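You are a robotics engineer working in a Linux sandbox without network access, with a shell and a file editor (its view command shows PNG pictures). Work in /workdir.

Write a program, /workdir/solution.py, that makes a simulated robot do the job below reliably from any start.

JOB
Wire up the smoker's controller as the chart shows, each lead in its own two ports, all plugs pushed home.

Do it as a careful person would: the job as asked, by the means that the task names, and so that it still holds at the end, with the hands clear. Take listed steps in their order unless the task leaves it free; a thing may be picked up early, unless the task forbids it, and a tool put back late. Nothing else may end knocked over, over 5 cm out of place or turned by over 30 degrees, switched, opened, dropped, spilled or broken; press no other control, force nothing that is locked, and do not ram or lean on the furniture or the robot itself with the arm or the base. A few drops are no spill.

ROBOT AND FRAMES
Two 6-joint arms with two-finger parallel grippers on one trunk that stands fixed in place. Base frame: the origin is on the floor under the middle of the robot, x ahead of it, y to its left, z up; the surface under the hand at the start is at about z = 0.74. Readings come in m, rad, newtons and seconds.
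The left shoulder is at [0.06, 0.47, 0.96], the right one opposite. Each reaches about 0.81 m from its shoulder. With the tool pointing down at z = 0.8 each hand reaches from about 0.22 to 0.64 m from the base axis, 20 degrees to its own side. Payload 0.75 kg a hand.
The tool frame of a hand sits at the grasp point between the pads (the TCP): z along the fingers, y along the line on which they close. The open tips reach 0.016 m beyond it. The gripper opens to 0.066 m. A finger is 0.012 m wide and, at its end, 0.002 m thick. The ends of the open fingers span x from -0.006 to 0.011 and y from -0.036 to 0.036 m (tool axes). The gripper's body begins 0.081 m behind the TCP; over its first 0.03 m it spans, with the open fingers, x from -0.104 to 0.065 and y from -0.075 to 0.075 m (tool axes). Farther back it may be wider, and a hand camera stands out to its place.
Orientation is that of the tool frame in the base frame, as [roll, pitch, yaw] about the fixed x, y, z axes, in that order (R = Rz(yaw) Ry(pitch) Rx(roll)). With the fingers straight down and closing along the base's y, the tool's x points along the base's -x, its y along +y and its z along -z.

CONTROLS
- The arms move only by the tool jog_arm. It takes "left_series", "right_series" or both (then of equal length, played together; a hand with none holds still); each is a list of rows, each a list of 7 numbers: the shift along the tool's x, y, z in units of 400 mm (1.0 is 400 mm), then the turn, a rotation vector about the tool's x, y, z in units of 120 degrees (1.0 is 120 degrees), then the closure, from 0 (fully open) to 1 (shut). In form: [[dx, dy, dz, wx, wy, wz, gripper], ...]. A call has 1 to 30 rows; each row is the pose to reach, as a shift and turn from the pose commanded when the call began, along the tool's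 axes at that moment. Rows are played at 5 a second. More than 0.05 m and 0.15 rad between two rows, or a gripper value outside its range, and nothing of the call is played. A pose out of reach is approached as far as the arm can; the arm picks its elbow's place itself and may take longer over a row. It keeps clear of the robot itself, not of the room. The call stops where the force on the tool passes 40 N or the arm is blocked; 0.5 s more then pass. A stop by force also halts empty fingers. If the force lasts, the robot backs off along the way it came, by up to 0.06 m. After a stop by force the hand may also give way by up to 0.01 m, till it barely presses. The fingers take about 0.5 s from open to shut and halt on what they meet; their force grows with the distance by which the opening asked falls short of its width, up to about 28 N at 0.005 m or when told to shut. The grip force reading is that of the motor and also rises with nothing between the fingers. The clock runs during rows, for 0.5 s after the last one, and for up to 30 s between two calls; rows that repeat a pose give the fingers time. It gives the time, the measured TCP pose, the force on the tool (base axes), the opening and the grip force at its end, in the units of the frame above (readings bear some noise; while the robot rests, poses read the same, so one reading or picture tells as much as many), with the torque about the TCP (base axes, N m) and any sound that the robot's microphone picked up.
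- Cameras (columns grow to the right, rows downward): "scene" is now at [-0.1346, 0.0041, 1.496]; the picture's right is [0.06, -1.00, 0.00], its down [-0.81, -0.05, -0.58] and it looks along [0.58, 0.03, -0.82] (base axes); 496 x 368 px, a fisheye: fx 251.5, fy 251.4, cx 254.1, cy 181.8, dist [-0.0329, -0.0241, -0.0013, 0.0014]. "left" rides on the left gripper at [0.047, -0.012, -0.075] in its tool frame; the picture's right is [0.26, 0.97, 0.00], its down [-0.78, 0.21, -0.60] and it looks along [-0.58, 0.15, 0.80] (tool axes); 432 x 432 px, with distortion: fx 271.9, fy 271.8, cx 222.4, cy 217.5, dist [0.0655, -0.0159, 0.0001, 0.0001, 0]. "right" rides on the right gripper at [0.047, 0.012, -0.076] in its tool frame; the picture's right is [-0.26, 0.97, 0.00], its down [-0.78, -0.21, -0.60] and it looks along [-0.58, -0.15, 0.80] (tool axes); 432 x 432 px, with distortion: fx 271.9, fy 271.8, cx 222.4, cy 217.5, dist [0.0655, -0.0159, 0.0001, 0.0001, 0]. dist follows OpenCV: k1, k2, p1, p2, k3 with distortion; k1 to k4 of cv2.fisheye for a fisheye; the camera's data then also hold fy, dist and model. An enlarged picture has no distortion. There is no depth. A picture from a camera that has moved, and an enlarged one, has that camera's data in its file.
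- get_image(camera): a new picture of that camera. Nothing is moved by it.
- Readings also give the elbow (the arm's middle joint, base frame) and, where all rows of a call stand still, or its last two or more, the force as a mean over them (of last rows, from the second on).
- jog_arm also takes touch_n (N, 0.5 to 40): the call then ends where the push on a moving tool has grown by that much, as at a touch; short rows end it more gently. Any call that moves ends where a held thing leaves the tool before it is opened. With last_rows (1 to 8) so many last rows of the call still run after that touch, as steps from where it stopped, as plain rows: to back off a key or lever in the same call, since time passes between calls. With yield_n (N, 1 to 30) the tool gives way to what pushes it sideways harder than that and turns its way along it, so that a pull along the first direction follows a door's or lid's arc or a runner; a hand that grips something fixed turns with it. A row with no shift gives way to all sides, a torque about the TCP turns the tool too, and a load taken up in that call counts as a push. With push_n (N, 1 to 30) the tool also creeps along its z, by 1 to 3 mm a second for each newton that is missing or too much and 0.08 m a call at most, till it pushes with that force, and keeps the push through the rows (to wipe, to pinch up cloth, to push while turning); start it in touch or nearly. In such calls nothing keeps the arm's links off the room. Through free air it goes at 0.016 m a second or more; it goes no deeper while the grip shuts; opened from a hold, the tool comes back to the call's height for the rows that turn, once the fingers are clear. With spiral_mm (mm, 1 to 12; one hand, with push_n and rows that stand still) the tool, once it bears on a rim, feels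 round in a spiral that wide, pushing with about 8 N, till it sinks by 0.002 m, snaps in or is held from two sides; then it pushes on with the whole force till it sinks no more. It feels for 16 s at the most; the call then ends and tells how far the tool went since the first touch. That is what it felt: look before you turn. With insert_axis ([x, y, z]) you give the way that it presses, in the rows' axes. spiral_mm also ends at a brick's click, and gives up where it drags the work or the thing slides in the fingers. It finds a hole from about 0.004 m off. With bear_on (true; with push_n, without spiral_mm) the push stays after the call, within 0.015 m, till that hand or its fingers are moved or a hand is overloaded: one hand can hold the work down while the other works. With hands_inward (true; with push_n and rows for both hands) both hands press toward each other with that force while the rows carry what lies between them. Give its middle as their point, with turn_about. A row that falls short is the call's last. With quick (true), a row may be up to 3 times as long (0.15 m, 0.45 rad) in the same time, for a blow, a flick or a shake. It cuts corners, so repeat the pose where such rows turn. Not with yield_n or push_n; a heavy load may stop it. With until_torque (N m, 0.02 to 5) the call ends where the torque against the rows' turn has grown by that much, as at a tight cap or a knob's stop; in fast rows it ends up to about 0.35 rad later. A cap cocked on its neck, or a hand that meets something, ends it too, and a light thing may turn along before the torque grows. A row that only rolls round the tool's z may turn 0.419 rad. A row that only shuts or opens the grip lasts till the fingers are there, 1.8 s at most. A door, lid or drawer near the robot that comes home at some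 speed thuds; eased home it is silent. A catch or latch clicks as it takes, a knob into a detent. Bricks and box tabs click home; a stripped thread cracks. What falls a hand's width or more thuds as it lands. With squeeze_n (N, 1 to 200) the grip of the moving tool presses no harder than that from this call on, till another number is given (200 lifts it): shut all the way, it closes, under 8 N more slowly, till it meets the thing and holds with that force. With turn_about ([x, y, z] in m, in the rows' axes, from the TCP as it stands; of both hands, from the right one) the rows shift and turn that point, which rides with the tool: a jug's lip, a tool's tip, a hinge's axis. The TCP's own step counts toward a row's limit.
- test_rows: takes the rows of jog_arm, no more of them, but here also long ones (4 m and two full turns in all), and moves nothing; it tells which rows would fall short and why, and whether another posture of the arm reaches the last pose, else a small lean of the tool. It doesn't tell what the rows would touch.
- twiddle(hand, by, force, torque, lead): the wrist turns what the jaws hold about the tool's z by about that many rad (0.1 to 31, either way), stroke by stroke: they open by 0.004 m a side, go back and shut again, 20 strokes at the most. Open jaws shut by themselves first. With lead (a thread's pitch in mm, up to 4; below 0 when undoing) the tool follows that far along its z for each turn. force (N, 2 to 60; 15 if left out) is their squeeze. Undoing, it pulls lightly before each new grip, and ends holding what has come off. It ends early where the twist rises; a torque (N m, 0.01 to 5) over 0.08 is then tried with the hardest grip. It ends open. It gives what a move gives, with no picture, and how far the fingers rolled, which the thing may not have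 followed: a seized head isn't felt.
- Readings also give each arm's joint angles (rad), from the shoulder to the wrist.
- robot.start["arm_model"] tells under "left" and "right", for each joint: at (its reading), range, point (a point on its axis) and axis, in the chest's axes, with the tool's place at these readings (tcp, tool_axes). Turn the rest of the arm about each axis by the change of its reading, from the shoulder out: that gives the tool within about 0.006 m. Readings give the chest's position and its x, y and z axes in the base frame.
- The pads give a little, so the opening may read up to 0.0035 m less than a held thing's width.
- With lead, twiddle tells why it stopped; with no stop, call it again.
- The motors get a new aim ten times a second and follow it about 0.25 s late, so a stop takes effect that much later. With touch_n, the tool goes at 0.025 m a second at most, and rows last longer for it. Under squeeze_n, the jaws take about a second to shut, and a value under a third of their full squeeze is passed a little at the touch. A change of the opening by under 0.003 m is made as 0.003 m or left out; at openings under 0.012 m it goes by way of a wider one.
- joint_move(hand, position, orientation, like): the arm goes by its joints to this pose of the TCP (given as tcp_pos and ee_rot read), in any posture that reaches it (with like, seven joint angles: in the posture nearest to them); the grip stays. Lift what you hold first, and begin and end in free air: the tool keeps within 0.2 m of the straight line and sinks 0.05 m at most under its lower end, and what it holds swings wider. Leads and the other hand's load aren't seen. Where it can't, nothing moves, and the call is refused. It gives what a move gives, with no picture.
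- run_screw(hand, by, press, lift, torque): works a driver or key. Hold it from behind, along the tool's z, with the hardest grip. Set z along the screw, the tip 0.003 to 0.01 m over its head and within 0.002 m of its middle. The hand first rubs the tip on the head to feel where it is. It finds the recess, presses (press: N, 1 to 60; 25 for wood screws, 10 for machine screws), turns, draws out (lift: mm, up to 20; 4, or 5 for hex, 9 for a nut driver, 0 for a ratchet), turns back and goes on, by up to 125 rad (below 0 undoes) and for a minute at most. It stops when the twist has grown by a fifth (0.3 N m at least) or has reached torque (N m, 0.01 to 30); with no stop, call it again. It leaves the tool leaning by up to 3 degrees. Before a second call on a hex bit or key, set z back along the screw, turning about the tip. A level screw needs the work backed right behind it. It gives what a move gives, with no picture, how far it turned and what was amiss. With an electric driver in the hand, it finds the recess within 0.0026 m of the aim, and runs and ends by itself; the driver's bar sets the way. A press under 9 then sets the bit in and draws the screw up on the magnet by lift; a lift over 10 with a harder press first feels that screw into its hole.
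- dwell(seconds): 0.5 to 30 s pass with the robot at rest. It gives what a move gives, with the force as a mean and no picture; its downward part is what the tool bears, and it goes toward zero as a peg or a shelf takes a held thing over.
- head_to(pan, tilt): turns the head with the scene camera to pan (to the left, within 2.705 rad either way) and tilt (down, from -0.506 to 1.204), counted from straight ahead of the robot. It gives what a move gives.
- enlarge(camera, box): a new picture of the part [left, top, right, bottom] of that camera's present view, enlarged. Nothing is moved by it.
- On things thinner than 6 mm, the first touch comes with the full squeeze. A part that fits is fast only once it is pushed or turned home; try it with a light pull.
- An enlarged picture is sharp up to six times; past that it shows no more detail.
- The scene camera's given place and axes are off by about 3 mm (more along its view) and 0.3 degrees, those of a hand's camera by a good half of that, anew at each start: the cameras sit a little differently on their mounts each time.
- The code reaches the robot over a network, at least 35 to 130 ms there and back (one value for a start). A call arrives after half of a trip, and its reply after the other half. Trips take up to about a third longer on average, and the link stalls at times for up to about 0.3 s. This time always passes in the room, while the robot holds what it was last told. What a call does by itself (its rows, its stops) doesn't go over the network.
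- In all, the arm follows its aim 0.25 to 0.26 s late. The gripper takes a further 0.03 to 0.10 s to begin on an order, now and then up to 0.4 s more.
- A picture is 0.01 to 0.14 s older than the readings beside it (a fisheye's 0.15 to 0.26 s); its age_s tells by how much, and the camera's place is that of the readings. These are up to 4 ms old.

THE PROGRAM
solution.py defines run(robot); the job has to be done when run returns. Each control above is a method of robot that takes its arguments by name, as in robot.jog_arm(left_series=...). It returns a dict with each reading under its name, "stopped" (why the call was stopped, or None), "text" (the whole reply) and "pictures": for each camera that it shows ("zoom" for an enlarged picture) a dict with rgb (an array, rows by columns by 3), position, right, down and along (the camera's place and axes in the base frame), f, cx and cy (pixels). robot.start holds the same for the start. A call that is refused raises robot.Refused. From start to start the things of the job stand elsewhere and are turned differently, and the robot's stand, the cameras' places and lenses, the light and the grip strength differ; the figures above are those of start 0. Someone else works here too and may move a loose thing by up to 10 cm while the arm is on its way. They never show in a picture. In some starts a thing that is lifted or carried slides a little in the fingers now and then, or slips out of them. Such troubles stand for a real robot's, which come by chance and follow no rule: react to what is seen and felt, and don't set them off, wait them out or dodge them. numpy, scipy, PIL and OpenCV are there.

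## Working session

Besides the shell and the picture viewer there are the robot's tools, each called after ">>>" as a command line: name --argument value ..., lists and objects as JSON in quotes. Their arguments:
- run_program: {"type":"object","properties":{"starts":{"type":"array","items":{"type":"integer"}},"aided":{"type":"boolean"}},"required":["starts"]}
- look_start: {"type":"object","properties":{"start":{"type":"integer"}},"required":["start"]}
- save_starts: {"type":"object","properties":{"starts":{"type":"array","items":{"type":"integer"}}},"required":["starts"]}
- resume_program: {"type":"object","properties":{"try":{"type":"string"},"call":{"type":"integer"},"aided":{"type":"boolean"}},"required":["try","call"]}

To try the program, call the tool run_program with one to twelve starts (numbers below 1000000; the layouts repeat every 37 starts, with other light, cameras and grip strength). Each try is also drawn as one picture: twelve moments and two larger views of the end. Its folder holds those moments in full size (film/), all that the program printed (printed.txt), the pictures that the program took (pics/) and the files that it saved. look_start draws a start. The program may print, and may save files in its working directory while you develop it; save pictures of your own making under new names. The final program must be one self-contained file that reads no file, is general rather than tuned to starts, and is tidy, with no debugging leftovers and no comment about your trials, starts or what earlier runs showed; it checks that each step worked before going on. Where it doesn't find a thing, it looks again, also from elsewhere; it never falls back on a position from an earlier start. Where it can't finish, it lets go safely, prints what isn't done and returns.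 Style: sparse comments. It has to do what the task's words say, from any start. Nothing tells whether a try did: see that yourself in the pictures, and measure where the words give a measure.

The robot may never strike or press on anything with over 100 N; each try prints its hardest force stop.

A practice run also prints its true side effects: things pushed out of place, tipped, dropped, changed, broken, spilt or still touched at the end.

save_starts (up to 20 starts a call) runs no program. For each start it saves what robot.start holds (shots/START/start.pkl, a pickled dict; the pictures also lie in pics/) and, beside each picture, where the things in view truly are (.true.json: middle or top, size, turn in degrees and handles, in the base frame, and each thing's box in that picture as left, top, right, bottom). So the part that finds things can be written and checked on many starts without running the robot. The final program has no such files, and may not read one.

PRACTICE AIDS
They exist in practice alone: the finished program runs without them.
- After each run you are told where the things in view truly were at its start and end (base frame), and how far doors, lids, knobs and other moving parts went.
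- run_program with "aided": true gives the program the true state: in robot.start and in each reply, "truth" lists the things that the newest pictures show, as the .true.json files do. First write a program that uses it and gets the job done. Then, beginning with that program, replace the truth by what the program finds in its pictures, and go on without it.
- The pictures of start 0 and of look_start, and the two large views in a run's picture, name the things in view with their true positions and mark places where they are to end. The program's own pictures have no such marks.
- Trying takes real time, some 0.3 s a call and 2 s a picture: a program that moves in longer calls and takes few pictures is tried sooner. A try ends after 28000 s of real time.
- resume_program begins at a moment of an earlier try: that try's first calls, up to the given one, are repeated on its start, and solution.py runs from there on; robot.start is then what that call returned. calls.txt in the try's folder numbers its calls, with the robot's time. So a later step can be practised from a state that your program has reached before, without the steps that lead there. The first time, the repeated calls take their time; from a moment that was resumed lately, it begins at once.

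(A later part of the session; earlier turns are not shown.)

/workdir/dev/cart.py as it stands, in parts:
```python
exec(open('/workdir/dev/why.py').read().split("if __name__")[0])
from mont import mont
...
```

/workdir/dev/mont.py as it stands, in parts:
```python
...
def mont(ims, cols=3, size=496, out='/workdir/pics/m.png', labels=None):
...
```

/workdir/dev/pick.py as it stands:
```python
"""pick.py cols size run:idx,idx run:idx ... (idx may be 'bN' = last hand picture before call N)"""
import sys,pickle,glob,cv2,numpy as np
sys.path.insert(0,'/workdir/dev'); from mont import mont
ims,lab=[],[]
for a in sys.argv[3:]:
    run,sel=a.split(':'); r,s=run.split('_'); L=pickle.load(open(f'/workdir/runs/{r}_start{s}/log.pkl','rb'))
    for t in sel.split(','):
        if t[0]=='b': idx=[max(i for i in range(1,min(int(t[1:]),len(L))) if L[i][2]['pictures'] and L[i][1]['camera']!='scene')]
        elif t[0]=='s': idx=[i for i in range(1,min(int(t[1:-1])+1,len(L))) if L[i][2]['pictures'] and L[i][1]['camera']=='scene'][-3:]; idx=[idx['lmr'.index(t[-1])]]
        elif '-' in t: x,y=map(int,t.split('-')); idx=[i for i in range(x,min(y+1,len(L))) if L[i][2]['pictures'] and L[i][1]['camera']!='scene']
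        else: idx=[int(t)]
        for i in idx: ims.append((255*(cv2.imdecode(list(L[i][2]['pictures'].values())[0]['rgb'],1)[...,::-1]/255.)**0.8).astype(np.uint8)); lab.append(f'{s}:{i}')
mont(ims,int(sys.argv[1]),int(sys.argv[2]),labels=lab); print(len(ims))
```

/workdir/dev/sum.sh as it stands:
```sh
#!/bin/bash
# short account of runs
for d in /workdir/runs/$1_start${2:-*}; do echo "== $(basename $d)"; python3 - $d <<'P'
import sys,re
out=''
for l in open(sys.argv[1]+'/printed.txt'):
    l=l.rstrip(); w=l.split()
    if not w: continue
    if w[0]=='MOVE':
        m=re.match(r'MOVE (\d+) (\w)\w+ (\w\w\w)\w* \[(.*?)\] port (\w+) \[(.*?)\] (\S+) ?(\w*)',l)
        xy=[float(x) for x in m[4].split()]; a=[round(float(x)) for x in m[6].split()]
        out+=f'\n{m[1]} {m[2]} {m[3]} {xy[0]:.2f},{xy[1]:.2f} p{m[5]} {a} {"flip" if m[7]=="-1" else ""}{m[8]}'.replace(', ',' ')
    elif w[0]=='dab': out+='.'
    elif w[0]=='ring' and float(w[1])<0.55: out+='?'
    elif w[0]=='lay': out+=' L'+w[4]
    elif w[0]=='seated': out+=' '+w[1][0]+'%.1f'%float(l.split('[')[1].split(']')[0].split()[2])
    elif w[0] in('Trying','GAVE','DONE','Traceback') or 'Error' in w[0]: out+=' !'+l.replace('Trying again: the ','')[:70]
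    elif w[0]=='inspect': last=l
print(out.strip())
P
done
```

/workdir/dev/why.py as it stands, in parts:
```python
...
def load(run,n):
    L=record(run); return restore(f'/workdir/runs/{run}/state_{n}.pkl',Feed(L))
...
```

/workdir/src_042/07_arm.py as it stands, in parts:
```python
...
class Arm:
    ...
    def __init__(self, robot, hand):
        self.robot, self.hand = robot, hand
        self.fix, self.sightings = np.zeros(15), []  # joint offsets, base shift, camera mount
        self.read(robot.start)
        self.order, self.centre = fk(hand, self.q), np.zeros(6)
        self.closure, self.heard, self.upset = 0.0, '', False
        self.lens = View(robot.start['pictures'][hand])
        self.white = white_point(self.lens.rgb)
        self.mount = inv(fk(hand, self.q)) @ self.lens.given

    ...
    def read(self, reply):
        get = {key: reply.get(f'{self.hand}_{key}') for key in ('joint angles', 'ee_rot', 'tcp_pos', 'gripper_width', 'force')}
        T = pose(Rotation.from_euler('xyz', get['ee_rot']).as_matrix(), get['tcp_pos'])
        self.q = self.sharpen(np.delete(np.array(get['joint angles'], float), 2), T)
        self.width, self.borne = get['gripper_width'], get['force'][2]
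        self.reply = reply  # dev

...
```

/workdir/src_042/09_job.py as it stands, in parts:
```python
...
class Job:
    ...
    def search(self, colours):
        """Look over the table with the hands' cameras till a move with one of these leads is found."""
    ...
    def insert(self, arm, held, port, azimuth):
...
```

```bash
cd /workdir; bash dev/sum.sh 042 153;  bash dev/sum.sh 042 157; for s in 168 205 167 158 166 169 170 171 148 151; do bash dev/sum.sh 042 $s | grep -E "==|!.*[a-z]|UNPLUG| F[0-9-]"; grep PRESS runs/042_start$s/printed.txt; done
```

```text
== 042_start153
66 r gre 0.29,-0.48 p4 [40 0 40 -30]  L0.17. !right arm stopped in row 1 (right hand): the force on the tool passed 
113 r gre 0.51,-0.28 p4 [32 0 50 -30] UNPLUG L0.17. T-0.8
159 r gre 0.33,-0.20 p11 [40 0 0 0] . T-0.7
199 r blu 0.34,-0.34 p5 [40 0 -20 40]  L0.17. T-0.5
236 r blu 0.40,-0.45 p10 [40 -15 0 0] . T0.1
274 l yel 0.40,0.29 p8 [32 0 -20 50]  L0.17.. T-0.5
322 r yel 0.42,-0.24 p3 [32 15 0 0] . T-0.2
357 l pur 0.29,0.33 p2 [40 0 30 -20]  L0.17. T2.8
404 l pur 0.51,0.12 p2 [40 0 30 -20] UNPLUG L0.17. T-0.1
440 l pur 0.39,0.21 p9 [32 -30 -20 0] . T0.0
476 r ora 0.43,-0.14 p6 [40 -30 30 -20]  L0.17. T3.5
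520 l ora 0.52,0.05 p1 [40 0 -50 10] UNPLUG L0.17. T0.2
562 l ora 0.32,0.14 p6 [32 0 0 0] .. T2.0
620 l ora 0.52,0.05 p6 [40 0 0 0] UNPLUG... F2.1
698 l ora 0.52,0.05 p6 [40 0 0 0] UNPLUG... T3.1
774 l ora 0.52,0.05 p6 [40 0 0 0] UNPLUG..?.. F3.0
859 l ora 0.52,0.05 p6 [40 0 0 0] UNPLUG.. F3.4
931 l red 0.38,0.07 p0 [40 0 20 -40]  L0.17. T0.1
966 l red 0.34,0.46 p7 [40 0 -10 0] . T0.3 !GAVE UP no way was found to take what is left
== 042_start157
66 r gre 0.29,-0.10 p4 [40 0 -40 20]  L0.17. T-0.7
108 r gre 0.31,-0.37 p11 [32 0 0 0] . T-0.1
151 l yel 0.43,0.40 p8 [40 0 -20 40]  L0.17. T-0.6
193 r yel 0.38,-0.21 p3 [32 30 0 0] . T0.3
228 l pur 0.27,0.05 p2 [40 0 20 -40]  L0.17.. T-0.5
278 l pur 0.39,0.27 p9 [24 15 -20 0] . T0.0
317 l red 0.33,-0.01 p0 [40 0 20 -40]  L0.17. T0.3
351 l red 0.37,0.49 p7 [40 0 0 0] . T-0.3
387 r blu 0.43,-0.51 p5 [40 15 -20 40]  L0.17. T-0.1
423 r blu 0.36,-0.42 p10 [32 0 0 0] . T0.3
457 r ora 0.46,-0.47 p6 [32 0 20 -40]  L0.17. T2.5
502 l ora 0.52,0.05 p1 [40 0 40 -20] UNPLUG L0.17. T-0.7
541 l ora 0.26,0.21 p6 [40 0 0 0] . T2.4
576 l ora 0.52,0.05 p6 [40 0 0 0] UNPLUG.. T2.6
625 l ora 0.52,0.05 p6 [40 0 0 0] UNPLUG.. T2.0
685 l ora 0.52,0.05 p6 [40 0 0 0] UNPLUG. T3.2
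721 l ora 0.52,0.05 p6 [40 0 0 0] UNPLUG. T3.0 !GAVE UP no way was found to take what is left
== 042_start168
421 r ora 0.34,-0.44 p6 [40 0 20 -40]  L0.17. F2.0
476 l ora 0.47,0.04 p1 [40 0 40 -20] UNPLUG L0.17. T-0.3
549 l ora 0.47,0.04 p6 [40 0 0 0] UNPLUG. T2.1
592 l ora 0.47,0.04 p6 [40 0 0 0] UNPLUG. F2.4
646 l ora 0.47,0.04 p6 [40 0 0 0] UNPLUG. T1.0
== 042_start205
== 042_start167
325 r gre 0.34,-0.44 p11 [32 -15 0 0]  !green plug sits badly in the fingers.
429 r yel 0.46,-0.19 pNone [-20 0 0 0]  !right arm does not reach there.
== 042_start158
== 042_start166
575 l ora 0.52,0.15 p6 [40 0 0 0] UNPLUG. T-0.3 !DONE
== 042_start169
== 042_start170
435 l red 0.48,0.28 p7 [24 15 -30 0]  !red plug sits badly in the fingers.
458 l red 0.55,0.17 p0 [40 0 20 -40] UNPLUG L0.17. T0.4
500 l red 0.44,0.31 p7 [24 0 -30 0]  !red plug sits badly in the fingers.
523 l red 0.55,0.17 p0 [40 0 20 -40] UNPLUG L0.17. T0.1
== 042_start171
== 042_start148
452 r gre 0.37,0.01 p4 [32 -45 0 0]  !fingers did not shut on the green plug alone.
== 042_start151
```

```bash
cd /workdir; sed -n '/^MOVE 457/,/^MOVE 625/p' runs/042_start157/printed.txt | grep -vE "^(survey|options| sight)" | cut -c1-190; python3 dev/pick.py 4 380 042_157:b491,b570,b619,b679 042_153:b398,b512,b612,b850
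```

```text
MOVE 457 right orange [ 0.4568 -0.469 ] port 6 [ 32.  0. 20. -40.] 1 
 down [32. 0. 0.] 0.034 [-1.2783 -0.3069 -0.5794] [1.3 1.5 5.1]
 in hand 1 0.7125 [ 4.2 0.2 11.4] [ 0.5 31.5] 0.0136
 lay None 30 20 0.17 32 14
 in hand 1 0.7688 [ 4.1 0.2 11.6] [-0.5 32.3] 0.0136
 ring 0.9432 [1.3919 0.5451 1.1898]
 ring 0.93 [1.9817 0.5299 1.071 ]
 in hand 1 0.7125 [ 4.  0.1 11.7] [-0.8 34.8] 0.0136
 dab [0. 0.] [-0.3 -0.8 -2.2]
  push 7 [ 0.5 -0.1 6.1] [ 0.7 -0.4 11.2] 
  push 11 [0.5 0. 2.7] [-0.8 0.1 17.1] 
  push 15 [0.2728 0.021 1.2889] [ -6.8 -11.5 24.1] 
 in hand 1 0.625 [ 4.  0.1 11.7] [-0.6 34.9] 0.0136
  push 12 [0.2013 0.3172 1.5121] [-5.4 -6.3 21.4] 
  push 16 [0.2008 0.3486 0.828 ] [-0.9 0.1 26.5] 
  push 20 [ 0.3712 0.5155 -0.1871] [-0.2 1.7 28.6] snap
 stands 0.8063 [-1.7 0.  2.5]
 seated True [-1.7 0.  2.5] [ 0.0382 -0.0032 -0.9993]
MARK 496 t 706
inspect 0:0.76/-0.7 2:0.56/-0.7 6:0.64/0.4 7:0.75/-0.4 8:0.87/-0.6 9:0.83/-0.7 10:0.78/-1.5 11:0.82/-0.5 3:0.80/-0.3 5:0.64/0.8 4:0.69/-0.1
MOVE 502 left orange [0.5172 0.0455] port 1 [ 40.  0. 40. -20.] 1 UNPLUG
 stands 0.7812 [-2.8 -0.3 3.3]
 stands 0.7562 [-1.4 -0.4 2.9]
 stands 0.8125 [-2.2 -0.  3.3]
 pull 8 [ 5.6 -5.7 22.1] [ 3.8 -8.3 -6.4] 0.0136 pop
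 in hand 1 0.8187 [ 4.4 0.6 11.9] [ 0.6 46.1] 0.0136
 lay 45 45 0 0.17 37 14
 in hand 1 0.7 [ 4.2 0.6 12.2] [ 0.1 44.6] 0.0136
 ring 0.9658 [-0.695  0.4303 -1.2578]
 ring 0.9472 [-0.9942 0.0597 -0.5294]
 in hand 1 0.7312 [ 4.4 0.5 11.7] [ 0.2 45.6] 0.0136
 dab [0. 0.] [ 0.9937 -0.4594 -0.2436]
  push 7 [-0.1 -0.2 6.8] [ 5.1 -3.6 10.5] 
  push 11 [ 0. -0.3 4.2] [ 3.8 -3. 15.6] 
  push 15 [-0.1636 -0.2326 0.0301] [ 2.6 -2. 21.6] snap
 stands 0.8125 [ 0.8809 0.5447 -0.7093]
 seated True [ 0.8809 0.5447 -0.7093] [-0.0033 -0.0012 -1.  ]
MARK 535 t 766
inspect 1:0.84/-0.2 0:0.76/-0.6 2:0.74/-0.4 7:0.77/-0.4 8:0.87/-0.5 9:0.83/-0.7 10:0.81/-1.5 11:0.82/-0.5 3:0.80/-0.3 5:0.63/0.8 4:0.69/-0.1
MOVE 541 left orange [0.2608 0.212 ] port 6 [40. 0. 0. 0.] 1 
 down [40. 0. 0.] 0.034 [ 0.5702 -0.0284 0.314 ] [10.3 -6.2 -7.1]
 in hand 7 0.5125 [ 2.6 0.7 12.5] [ 0.9 39.7] 0.0134
 bring 0.13 0.5 24
 in hand 1 0.775 [ 2.2 0.8 13.3] [ 0.7 40.2] 0.0134
 ring 0.9532 [-0.2147 0.0464 0.0279]
 ring 0.9169 [-0.2399 0.1011 0.0012]
 in hand 1 0.775 [ 2.3 0.8 13.4] [ 0.4 38.6] 0.0134
 dab [0. 0.] [-0.4 -1. -2.4]
  push 7 [0.6 0.2 3.6] [ 1.3 -0.8 13. ] 
  push 11 [0.7167 0.0795 1.154 ] [-1.3 1.8 19.3] 
  push 15 [ 0.5907 0.2197 -0.5605] [-1.6 3.6 25.1] snap
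 stands 0.7438 [-0.3 -0.2 2.4]
 seated True [-0.3 -0.2 2.4] [ 0.0136 0.0047 -0.9999]
MARK 570 t 812
inspect 1:0.71/-0.1 0:0.77/-0.6 2:0.72/-0.6 6:0.70/1.4 7:0.76/-0.5 8:0.87/-0.5 9:0.83/-0.6 10:0.78/-1.4 11:0.82/-0.5 3:0.79/-0.3 5:0.64/0.8 4:0.69/-0.1
MOVE 576 left orange [0.5172 0.0455] port 6 [40. 0. 0. 0.] 1 UNPLUG
 stands 0.8063 [-1.6 -0.2 4.1]
 stands 0.7438 [-0.2 -0.1 3.1]
 stands 0.7812 [-1.4 -0.4 3.9]
 pull 8 [ 3.3 -3.5 22.3] [-0.2 -0.7 -6.1] 0.0136 pop
 in hand 1 0.7562 [ 3.8 0.5 10.7] [ 0.7 44. ] 0.0136
 in hand 1 0.7875 [ 3.8 0.5 10.8] [ 0.8 44.1] 0.0136
 ring 0.9609 [-0.3947 -0.007  0.1882]
 ring 0.9072 [ 0.721  0.2331 -0.3444]
 in hand 7 0.5563 [ 3.8 0.5 11.1] [ 0.6 47.1] 0.0136
 dab [0. 0.] [ 2.1 -1.5 -0.1]
 dab [-0.5 0. ] [ 0.9891 0.4316 -1.4128]
  push 7 [1.5 0.4 6.2] [ 2.4 0.7 12.1] 
  push 11 [1.5 0.5 3.5] [ 2.5 -2.4 17. ] 
  push 15 [1.6693 0.4645 1.6593] [-4.6 6.7 23.5] 
 in hand 1 0.6062 [ 3.4 0.7 12.2] [ 0.2 47.7] 0.0136
  push 12 [1.173 0.2303 1.1251] [ 0.3 1.1 18.5] 
  push 16 [1.2776 0.1968 0.6024] [-3.7 4.8 25. ] 
  push 20 [1.4978 0.2208 0.4066] [ 4.6 -7.4 32.9] 
  push 24 [1.3856 0.3287 0.1095] [ 1.  1.6 36.4] 
 stands 0.6813 [ 1.5 -0.  2.6]
 seated True [ 1.5 -0.  2.6] [-0.0164 -0.0074 -0.9998]
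MARK 619 t 874
inspect 1:0.67/-0.2 0:0.77/-0.7 2:0.68/-0.7 6:0.64/4.9 7:0.73/-0.1 8:0.87/-0.6 9:0.82/-0.6 10:0.78/-1.4 11:0.82/-0.5 3:0.79/-0.3 5:0.64/0.8 4:0.69/-0.1
MOVE 625 left orange [0.5172 0.0455] port 6 [40. 0. 0. 0.] 1 UNPLUG
8
```

View /workdir/pics/m.png

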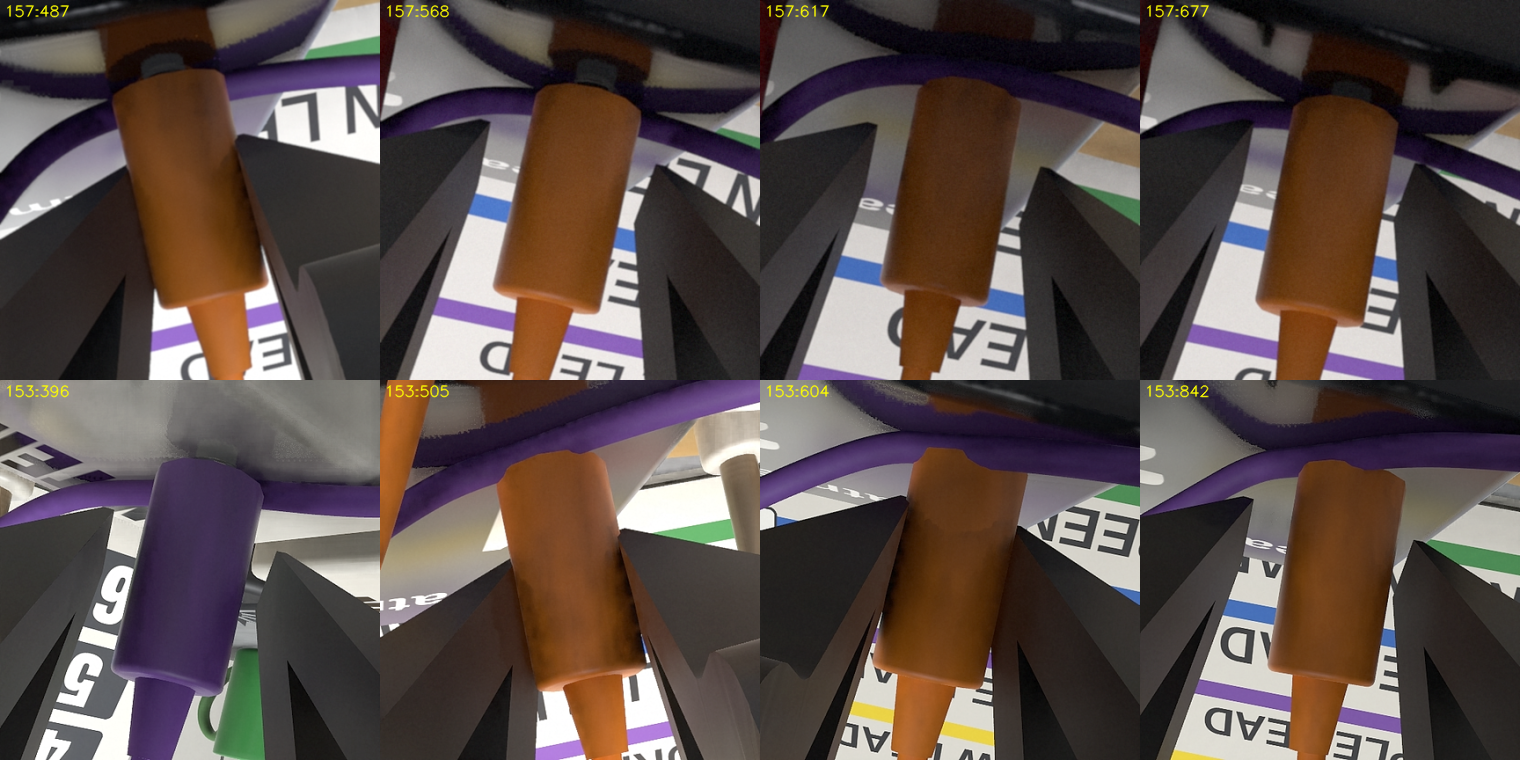

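```bash
cd /workdir; cat > dev/stalls.py <<'E'
import glob,re,collections
W={'orange':(1,6),'red':(0,7),'yellow':(3,8),'purple':(2,9),'blue':(5,10),'green':(4,11)}
Y=[0.31,0.235,0.16,-0.16,-0.235,-0.31]+[0.035*(2.5-i) for i in range(6)]
tab=collections.defaultdict(lambda:[0,0,[]])
import sys
for d in sorted(sum((glob.glob(f'runs/{r}_*') for r in sys.argv[1:]),[])):
    seated=set(); tried=set(); port=None
    for l in open(d+'/printed.txt'):
        if l.startswith('inspect'): seated={int(a) for a,b in re.findall(r'(\d+):([\d.]+)/',l) if float(b)>0.3}
        elif l.startswith('MOVE'): port=re.search(r'port (\w+)',l)[1]; col=l.split()[3]
        elif l.startswith(' seated') and port not in tried:
            tried.add(port); p=int(port); h=float(l.split('[')[1].split(']')[0].split()[2])
            over=tuple(c[:3] for c,(a,b) in W.items() if a in seated and b in seated and min(Y[a],Y[b])<Y[p]<max(Y[a],Y[b]))
            t=tab[p,over]; t[0]+=1
            if h>1.3: t[1]+=1; t[2].append(d[5:].replace('_start','_')+f':{h:.1f}'+('' if sum(W[col])-p in seated else 'F'))
for k in sorted(tab): print(k,*tab[k])
E
python3 dev/stalls.py 028 029 030 032 034 037 042; for s in 153 157; do grep "^options" runs/042_start$s/printed.txt | awk 'NF>2' | head -11; done
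```

```text
(0, ()) 61 1 ['030_55:2.2F']
(1, ()) 17 0 []
(1, ('red',)) 43 0 []
(2, ()) 20 1 ['042_153:2.8F']
(2, ('ora',)) 4 0 []
(2, ('ora', 'red')) 16 0 []
(2, ('red',)) 18 1 ['034_113:3.0F']
(3, ()) 3 0 []
(3, ('blu',)) 5 0 []
(3, ('blu', 'gre')) 50 1 ['037_126:1.9']
(3, ('gre',)) 2 0 []
(4, ()) 42 1 ['032_95:2.1F']
(4, ('blu',)) 17 0 []
(5, ()) 60 0 []
(6, ()) 8 0 []
(6, ('pur',)) 9 2 ['037_123:2.7F', '042_153:3.5F']
(6, ('red',)) 14 0 []
(6, ('red', 'pur')) 29 8 ['032_90:2.1F', '032_97:2.4', '034_113:2.2', '034_116:2.2', '037_130:2.1', '042_157:2.5F', '042_166:1.9', '042_168:2.0F']
(7, ()) 36 0 []
(7, ('pur',)) 25 0 []
(8, ()) 31 0 []
(8, ('pur',)) 29 1 ['030_54:3.0']
(9, ()) 29 0 []
(9, ('yel',)) 29 0 []
(10, ()) 55 1 ['034_111:1.6F']
(10, ('yel',)) 5 0 []
(11, ()) 38 0 []
(11, ('blu',)) 14 1 ['034_111:4.6']
(11, ('yel',)) 3 0 []
(11, ('yel', 'blu')) 3 0 []
options red:7.0 ora:14.5 yel:16.4 gre:1.1 blu:14.2 pur:3.8
options red:7.1 ora:16.2 yel:6.2 gre:-8.4 blu:6.2 pur:3.8
options red:7.0 ora:13.7 yel:5.1 blu:0.7 pur:3.8
options red:7.0 ora:27.0 yel:3.8 blu:-8.4 pur:3.8
options red:7.0 ora:12.5 yel:2.8 pur:3.8
options red:7.0 ora:15.8 yel:-8.3 pur:3.0
options red:7.1 ora:13.9 pur:3.0
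options red:3.7 ora:3.4 pur:-6.4
options red:3.7 ora:3.4
options red:5.9 ora:-8.5
options red:7.3 ora:17.5 yel:16.1 gre:0.9 blu:24.4 pur:5.5
options red:7.3 ora:25.8 yel:4.5 gre:-8.7 blu:21.1 pur:5.5
options red:7.4 ora:11.4 yel:3.5 blu:15.6 pur:5.6
options red:7.3 ora:25.8 yel:-7.2 blu:15.6 pur:4.7
options red:7.3 ora:11.3 blu:15.3 pur:4.7
options red:3.7 ora:7.0 blu:7.1 pur:-5.9
options red:3.7 ora:7.0 blu:7.1
options red:-8.9 ora:3.6 blu:3.3
options ora:3.7 blu:3.3
options ora:4.1 blu:-8.7
```

```bash
cd /workdir; cat > dev/mid.py <<'E'
import pickle,cv2,numpy as np,sys,re
sys.path.insert(0,'/workdir/dev'); from mont import mont
ims=[];lab=[]
for a in sys.argv[3:]:
    run,ms=a.split(':'); run=run.replace('_','_start')
    L=pickle.load(open(f'/workdir/runs/{run}/log.pkl','rb'))
    marks=[int(x) for x in re.findall(r'MARK (\d+)',open(f'/workdir/runs/{run}/printed.txt').read())]
    n0=marks[0] if len(L)<marks[-1] else 0
    lo,hi=map(int,ms.split('-'))
    for m in marks:
        if not lo<=m<=hi: continue
        idx=[i for i in range(m+1-n0,min(m+8-n0,len(L))) if L[i][2]['pictures'] and L[i][1]['camera']=='scene']
        if len(idx)<2: continue
        im=cv2.imdecode(list(L[idx[1]][2]['pictures'].values())[0]['rgb'],1)[...,::-1]
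        h,w=im.shape[:2]
        c=im[int(h*.15):int(h*.68),0:int(w*.64)]
        ims.append(cv2.resize((255*(c/255.)**0.7).astype(np.uint8),None,fx=2,fy=2,interpolation=cv2.INTER_CUBIC)); lab.append(f'{run[-3:]}:{m}')
mont(ims,int(sys.argv[1]),int(sys.argv[2]),labels=lab)
E
python3 dev/mid.py 6 260 042_157:450-720 042_153:465-860 042_168:410-700
```

```text
(no output)
```

View /workdir/pics/m.png

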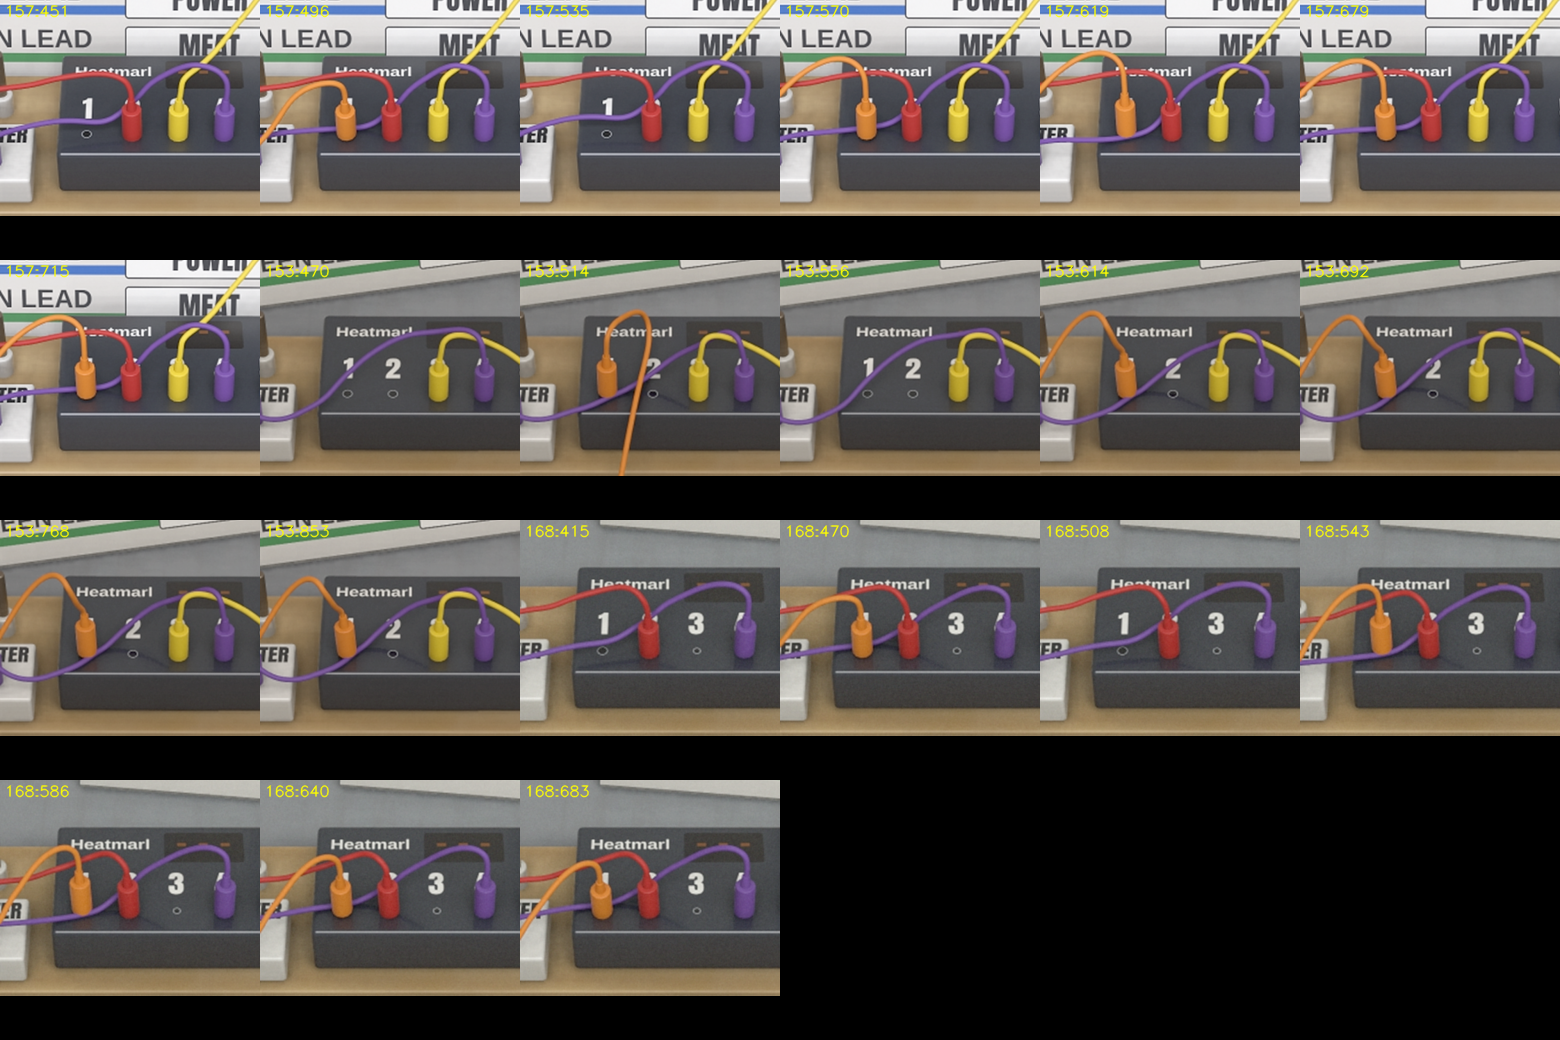

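```bash
cd /workdir; python3 - <<'E'
import glob,re
for d in sorted(glob.glob('runs/0[234]*')):
    if int(d[5:8])<26: continue
    T=open(d+'/printed.txt').read().split('\n')
    for i,l in enumerate(T):
        if l.startswith(' seated') and T[i-2].startswith('  push'):
            j=i-2
            while T[j].startswith('  push'): j-=1
            if T[j].startswith(' stands'): print(d[5:],T[j][:50],'|',T[i-2][2:10],T[i-2][-5:],'|',l[:45])
E
grep -h "^  push 7" runs/04[2]*/printed.txt runs/037*/printed.txt | sed 's/.*push 7 \[//; s/\].*//' | awk '$3<8{printf "%.0f\n",$3}' | sort -n | uniq -c
```

```text
030_start54  stands 0.825 [ 0.5 -0.2 2.5] | push 19  6.1]  |  seated False [ 0.2 -0.3 3. ] [ 0.007  0.0114
032_start95  stands 0.7438 [ 0.6 -0.1 2.3] | push 19   snap |  seated True [ 0.1 -0.3 2.1] [-0.0253 0.0162 
032_start97  stands 0.6937 [-1.2 -0.  2.9] | push 19   snap |  seated True [-1.4 0.  2.4] [ 0.0165 -0.0007 
034_start111  stands 0.7812 [1.6 0.5 5.3] | push 19  3.6]  |  seated False [ 0.7 -0.2 4.6] [ 0.005  0.0057
037_start130  stands 0.75 [-1.1 -0.5 2. ] | push 19  5.5]  |  seated False [-0.7 -0.3 2.1] [-0.0145 0.033 
042_start153  stands 0.7 [0.7 0.1 2.1] | push 19  6.8]  |  seated False [0.7 0.4 2.1] [-0.0174 -0.0464 
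042_start153  stands 0.7188 [1.1 0.1 2.6] | push 11   snap |  seated True [-0.1 0.2 3.1] [-0.0162 -0.0159 
042_start153  stands 0.7 [1.3 0.2 2.5] | push 19  6.2]  |  seated False [-0.2 0.2 3. ] [-0.013 -0.0488 
042_start153  stands 0.6875 [1.2 0.1 2.4] | push 19  6.4]  |  seated False [-0.5 -0.4 3.4] [-0.0106 0.0162
042_start168  stands 0.725 [-2.3 -0.1 2. ] | push 19  9.8]  |  seated False [-2. -0.5 2. ] [ 0.0106 0.0014 
042_start168  stands 0.8313 [-2.  0.1 2.1] | push 19  1.8]  |  seated False [-2.2 -0.  2.4] [ 0.0095 -0.029
042_start205  stands 0.825 [ 0.61  -0.0088 1.5499] | push 11   snap |  seated True [-0.0602 0.4754 0.2152] [-0.0485
      5 3
     56 4
     93 5
     89 6
     30 7
     12 8
```

```bash
cd /workdir; ls; ls src dev; wc -l src/*.py
```

```text
__pycache__
dev
pics
runs
shots
solution.py
src
src_021
src_022
src_025
src_029
src_030
src_032
src_034
src_037
src_042
start0
dev:
adopt.py
arm.py
ba.py
base.py
build.sh
cal5.pkl
cal5b.pkl
calls.py
cart.py
chk_shift.py
e1.py
e2.py
e3.py
e4.py
e5.py
e6.py
ed.py
ev.py
events.py
exp_shift.py
final.py
h_020_0.pkl
h_020_11.pkl
h_020_2.pkl
h_020_5.pkl
h_020_7.pkl
h_020_9.pkl
h_021_1.pkl
h_021_10.pkl
h_021_6.pkl
h_023_74.pkl
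h_023_75.pkl
h_023_76.pkl
h_023_77.pkl
h_023_78.pkl
h_023_79.pkl
h_023_80.pkl
h_023_81.pkl
h_023_82.pkl
h_023_83.pkl
h_023_84.pkl
h_023_85.pkl
harvest.py
hole.py
ih.py
insp.py
kin.py
layouts.pkl
load.py
main.py
main_rake.py
mid.py
mock.py
mont.py
order.py
p2.py
pick.py
plot.py
ports.py
probe.py
pushes.py
rec.py
rows.py
show.py
stalls.py
stats2.py
stats3.py
stats4.py
stats5.py
su.py
sum.sh
t.py
t2.py
tl.py
trail.py
virt.py
virt2.py
vis.py
w2.py
w3.py
w4.py
w5.py
watch.py
wbuild.sh
why.py
wview.py
x1.py
x2.py
x3.py
x4.py
zones.py

src:
01_geom.py
02_view.py
03_board.py
04_locate.py
05_plugs.py
06_chart.py
07_arm.py
08_plan.py
09_job.py
   155 src/01_geom.py
    94 src/02_view.py
    86 src/03_board.py
   121 src/04_locate.py
   174 src/05_plugs.py
    60 src/06_chart.py
   196 src/07_arm.py
   389 src/08_plan.py
   751 src/09_job.py
  2026 total
```

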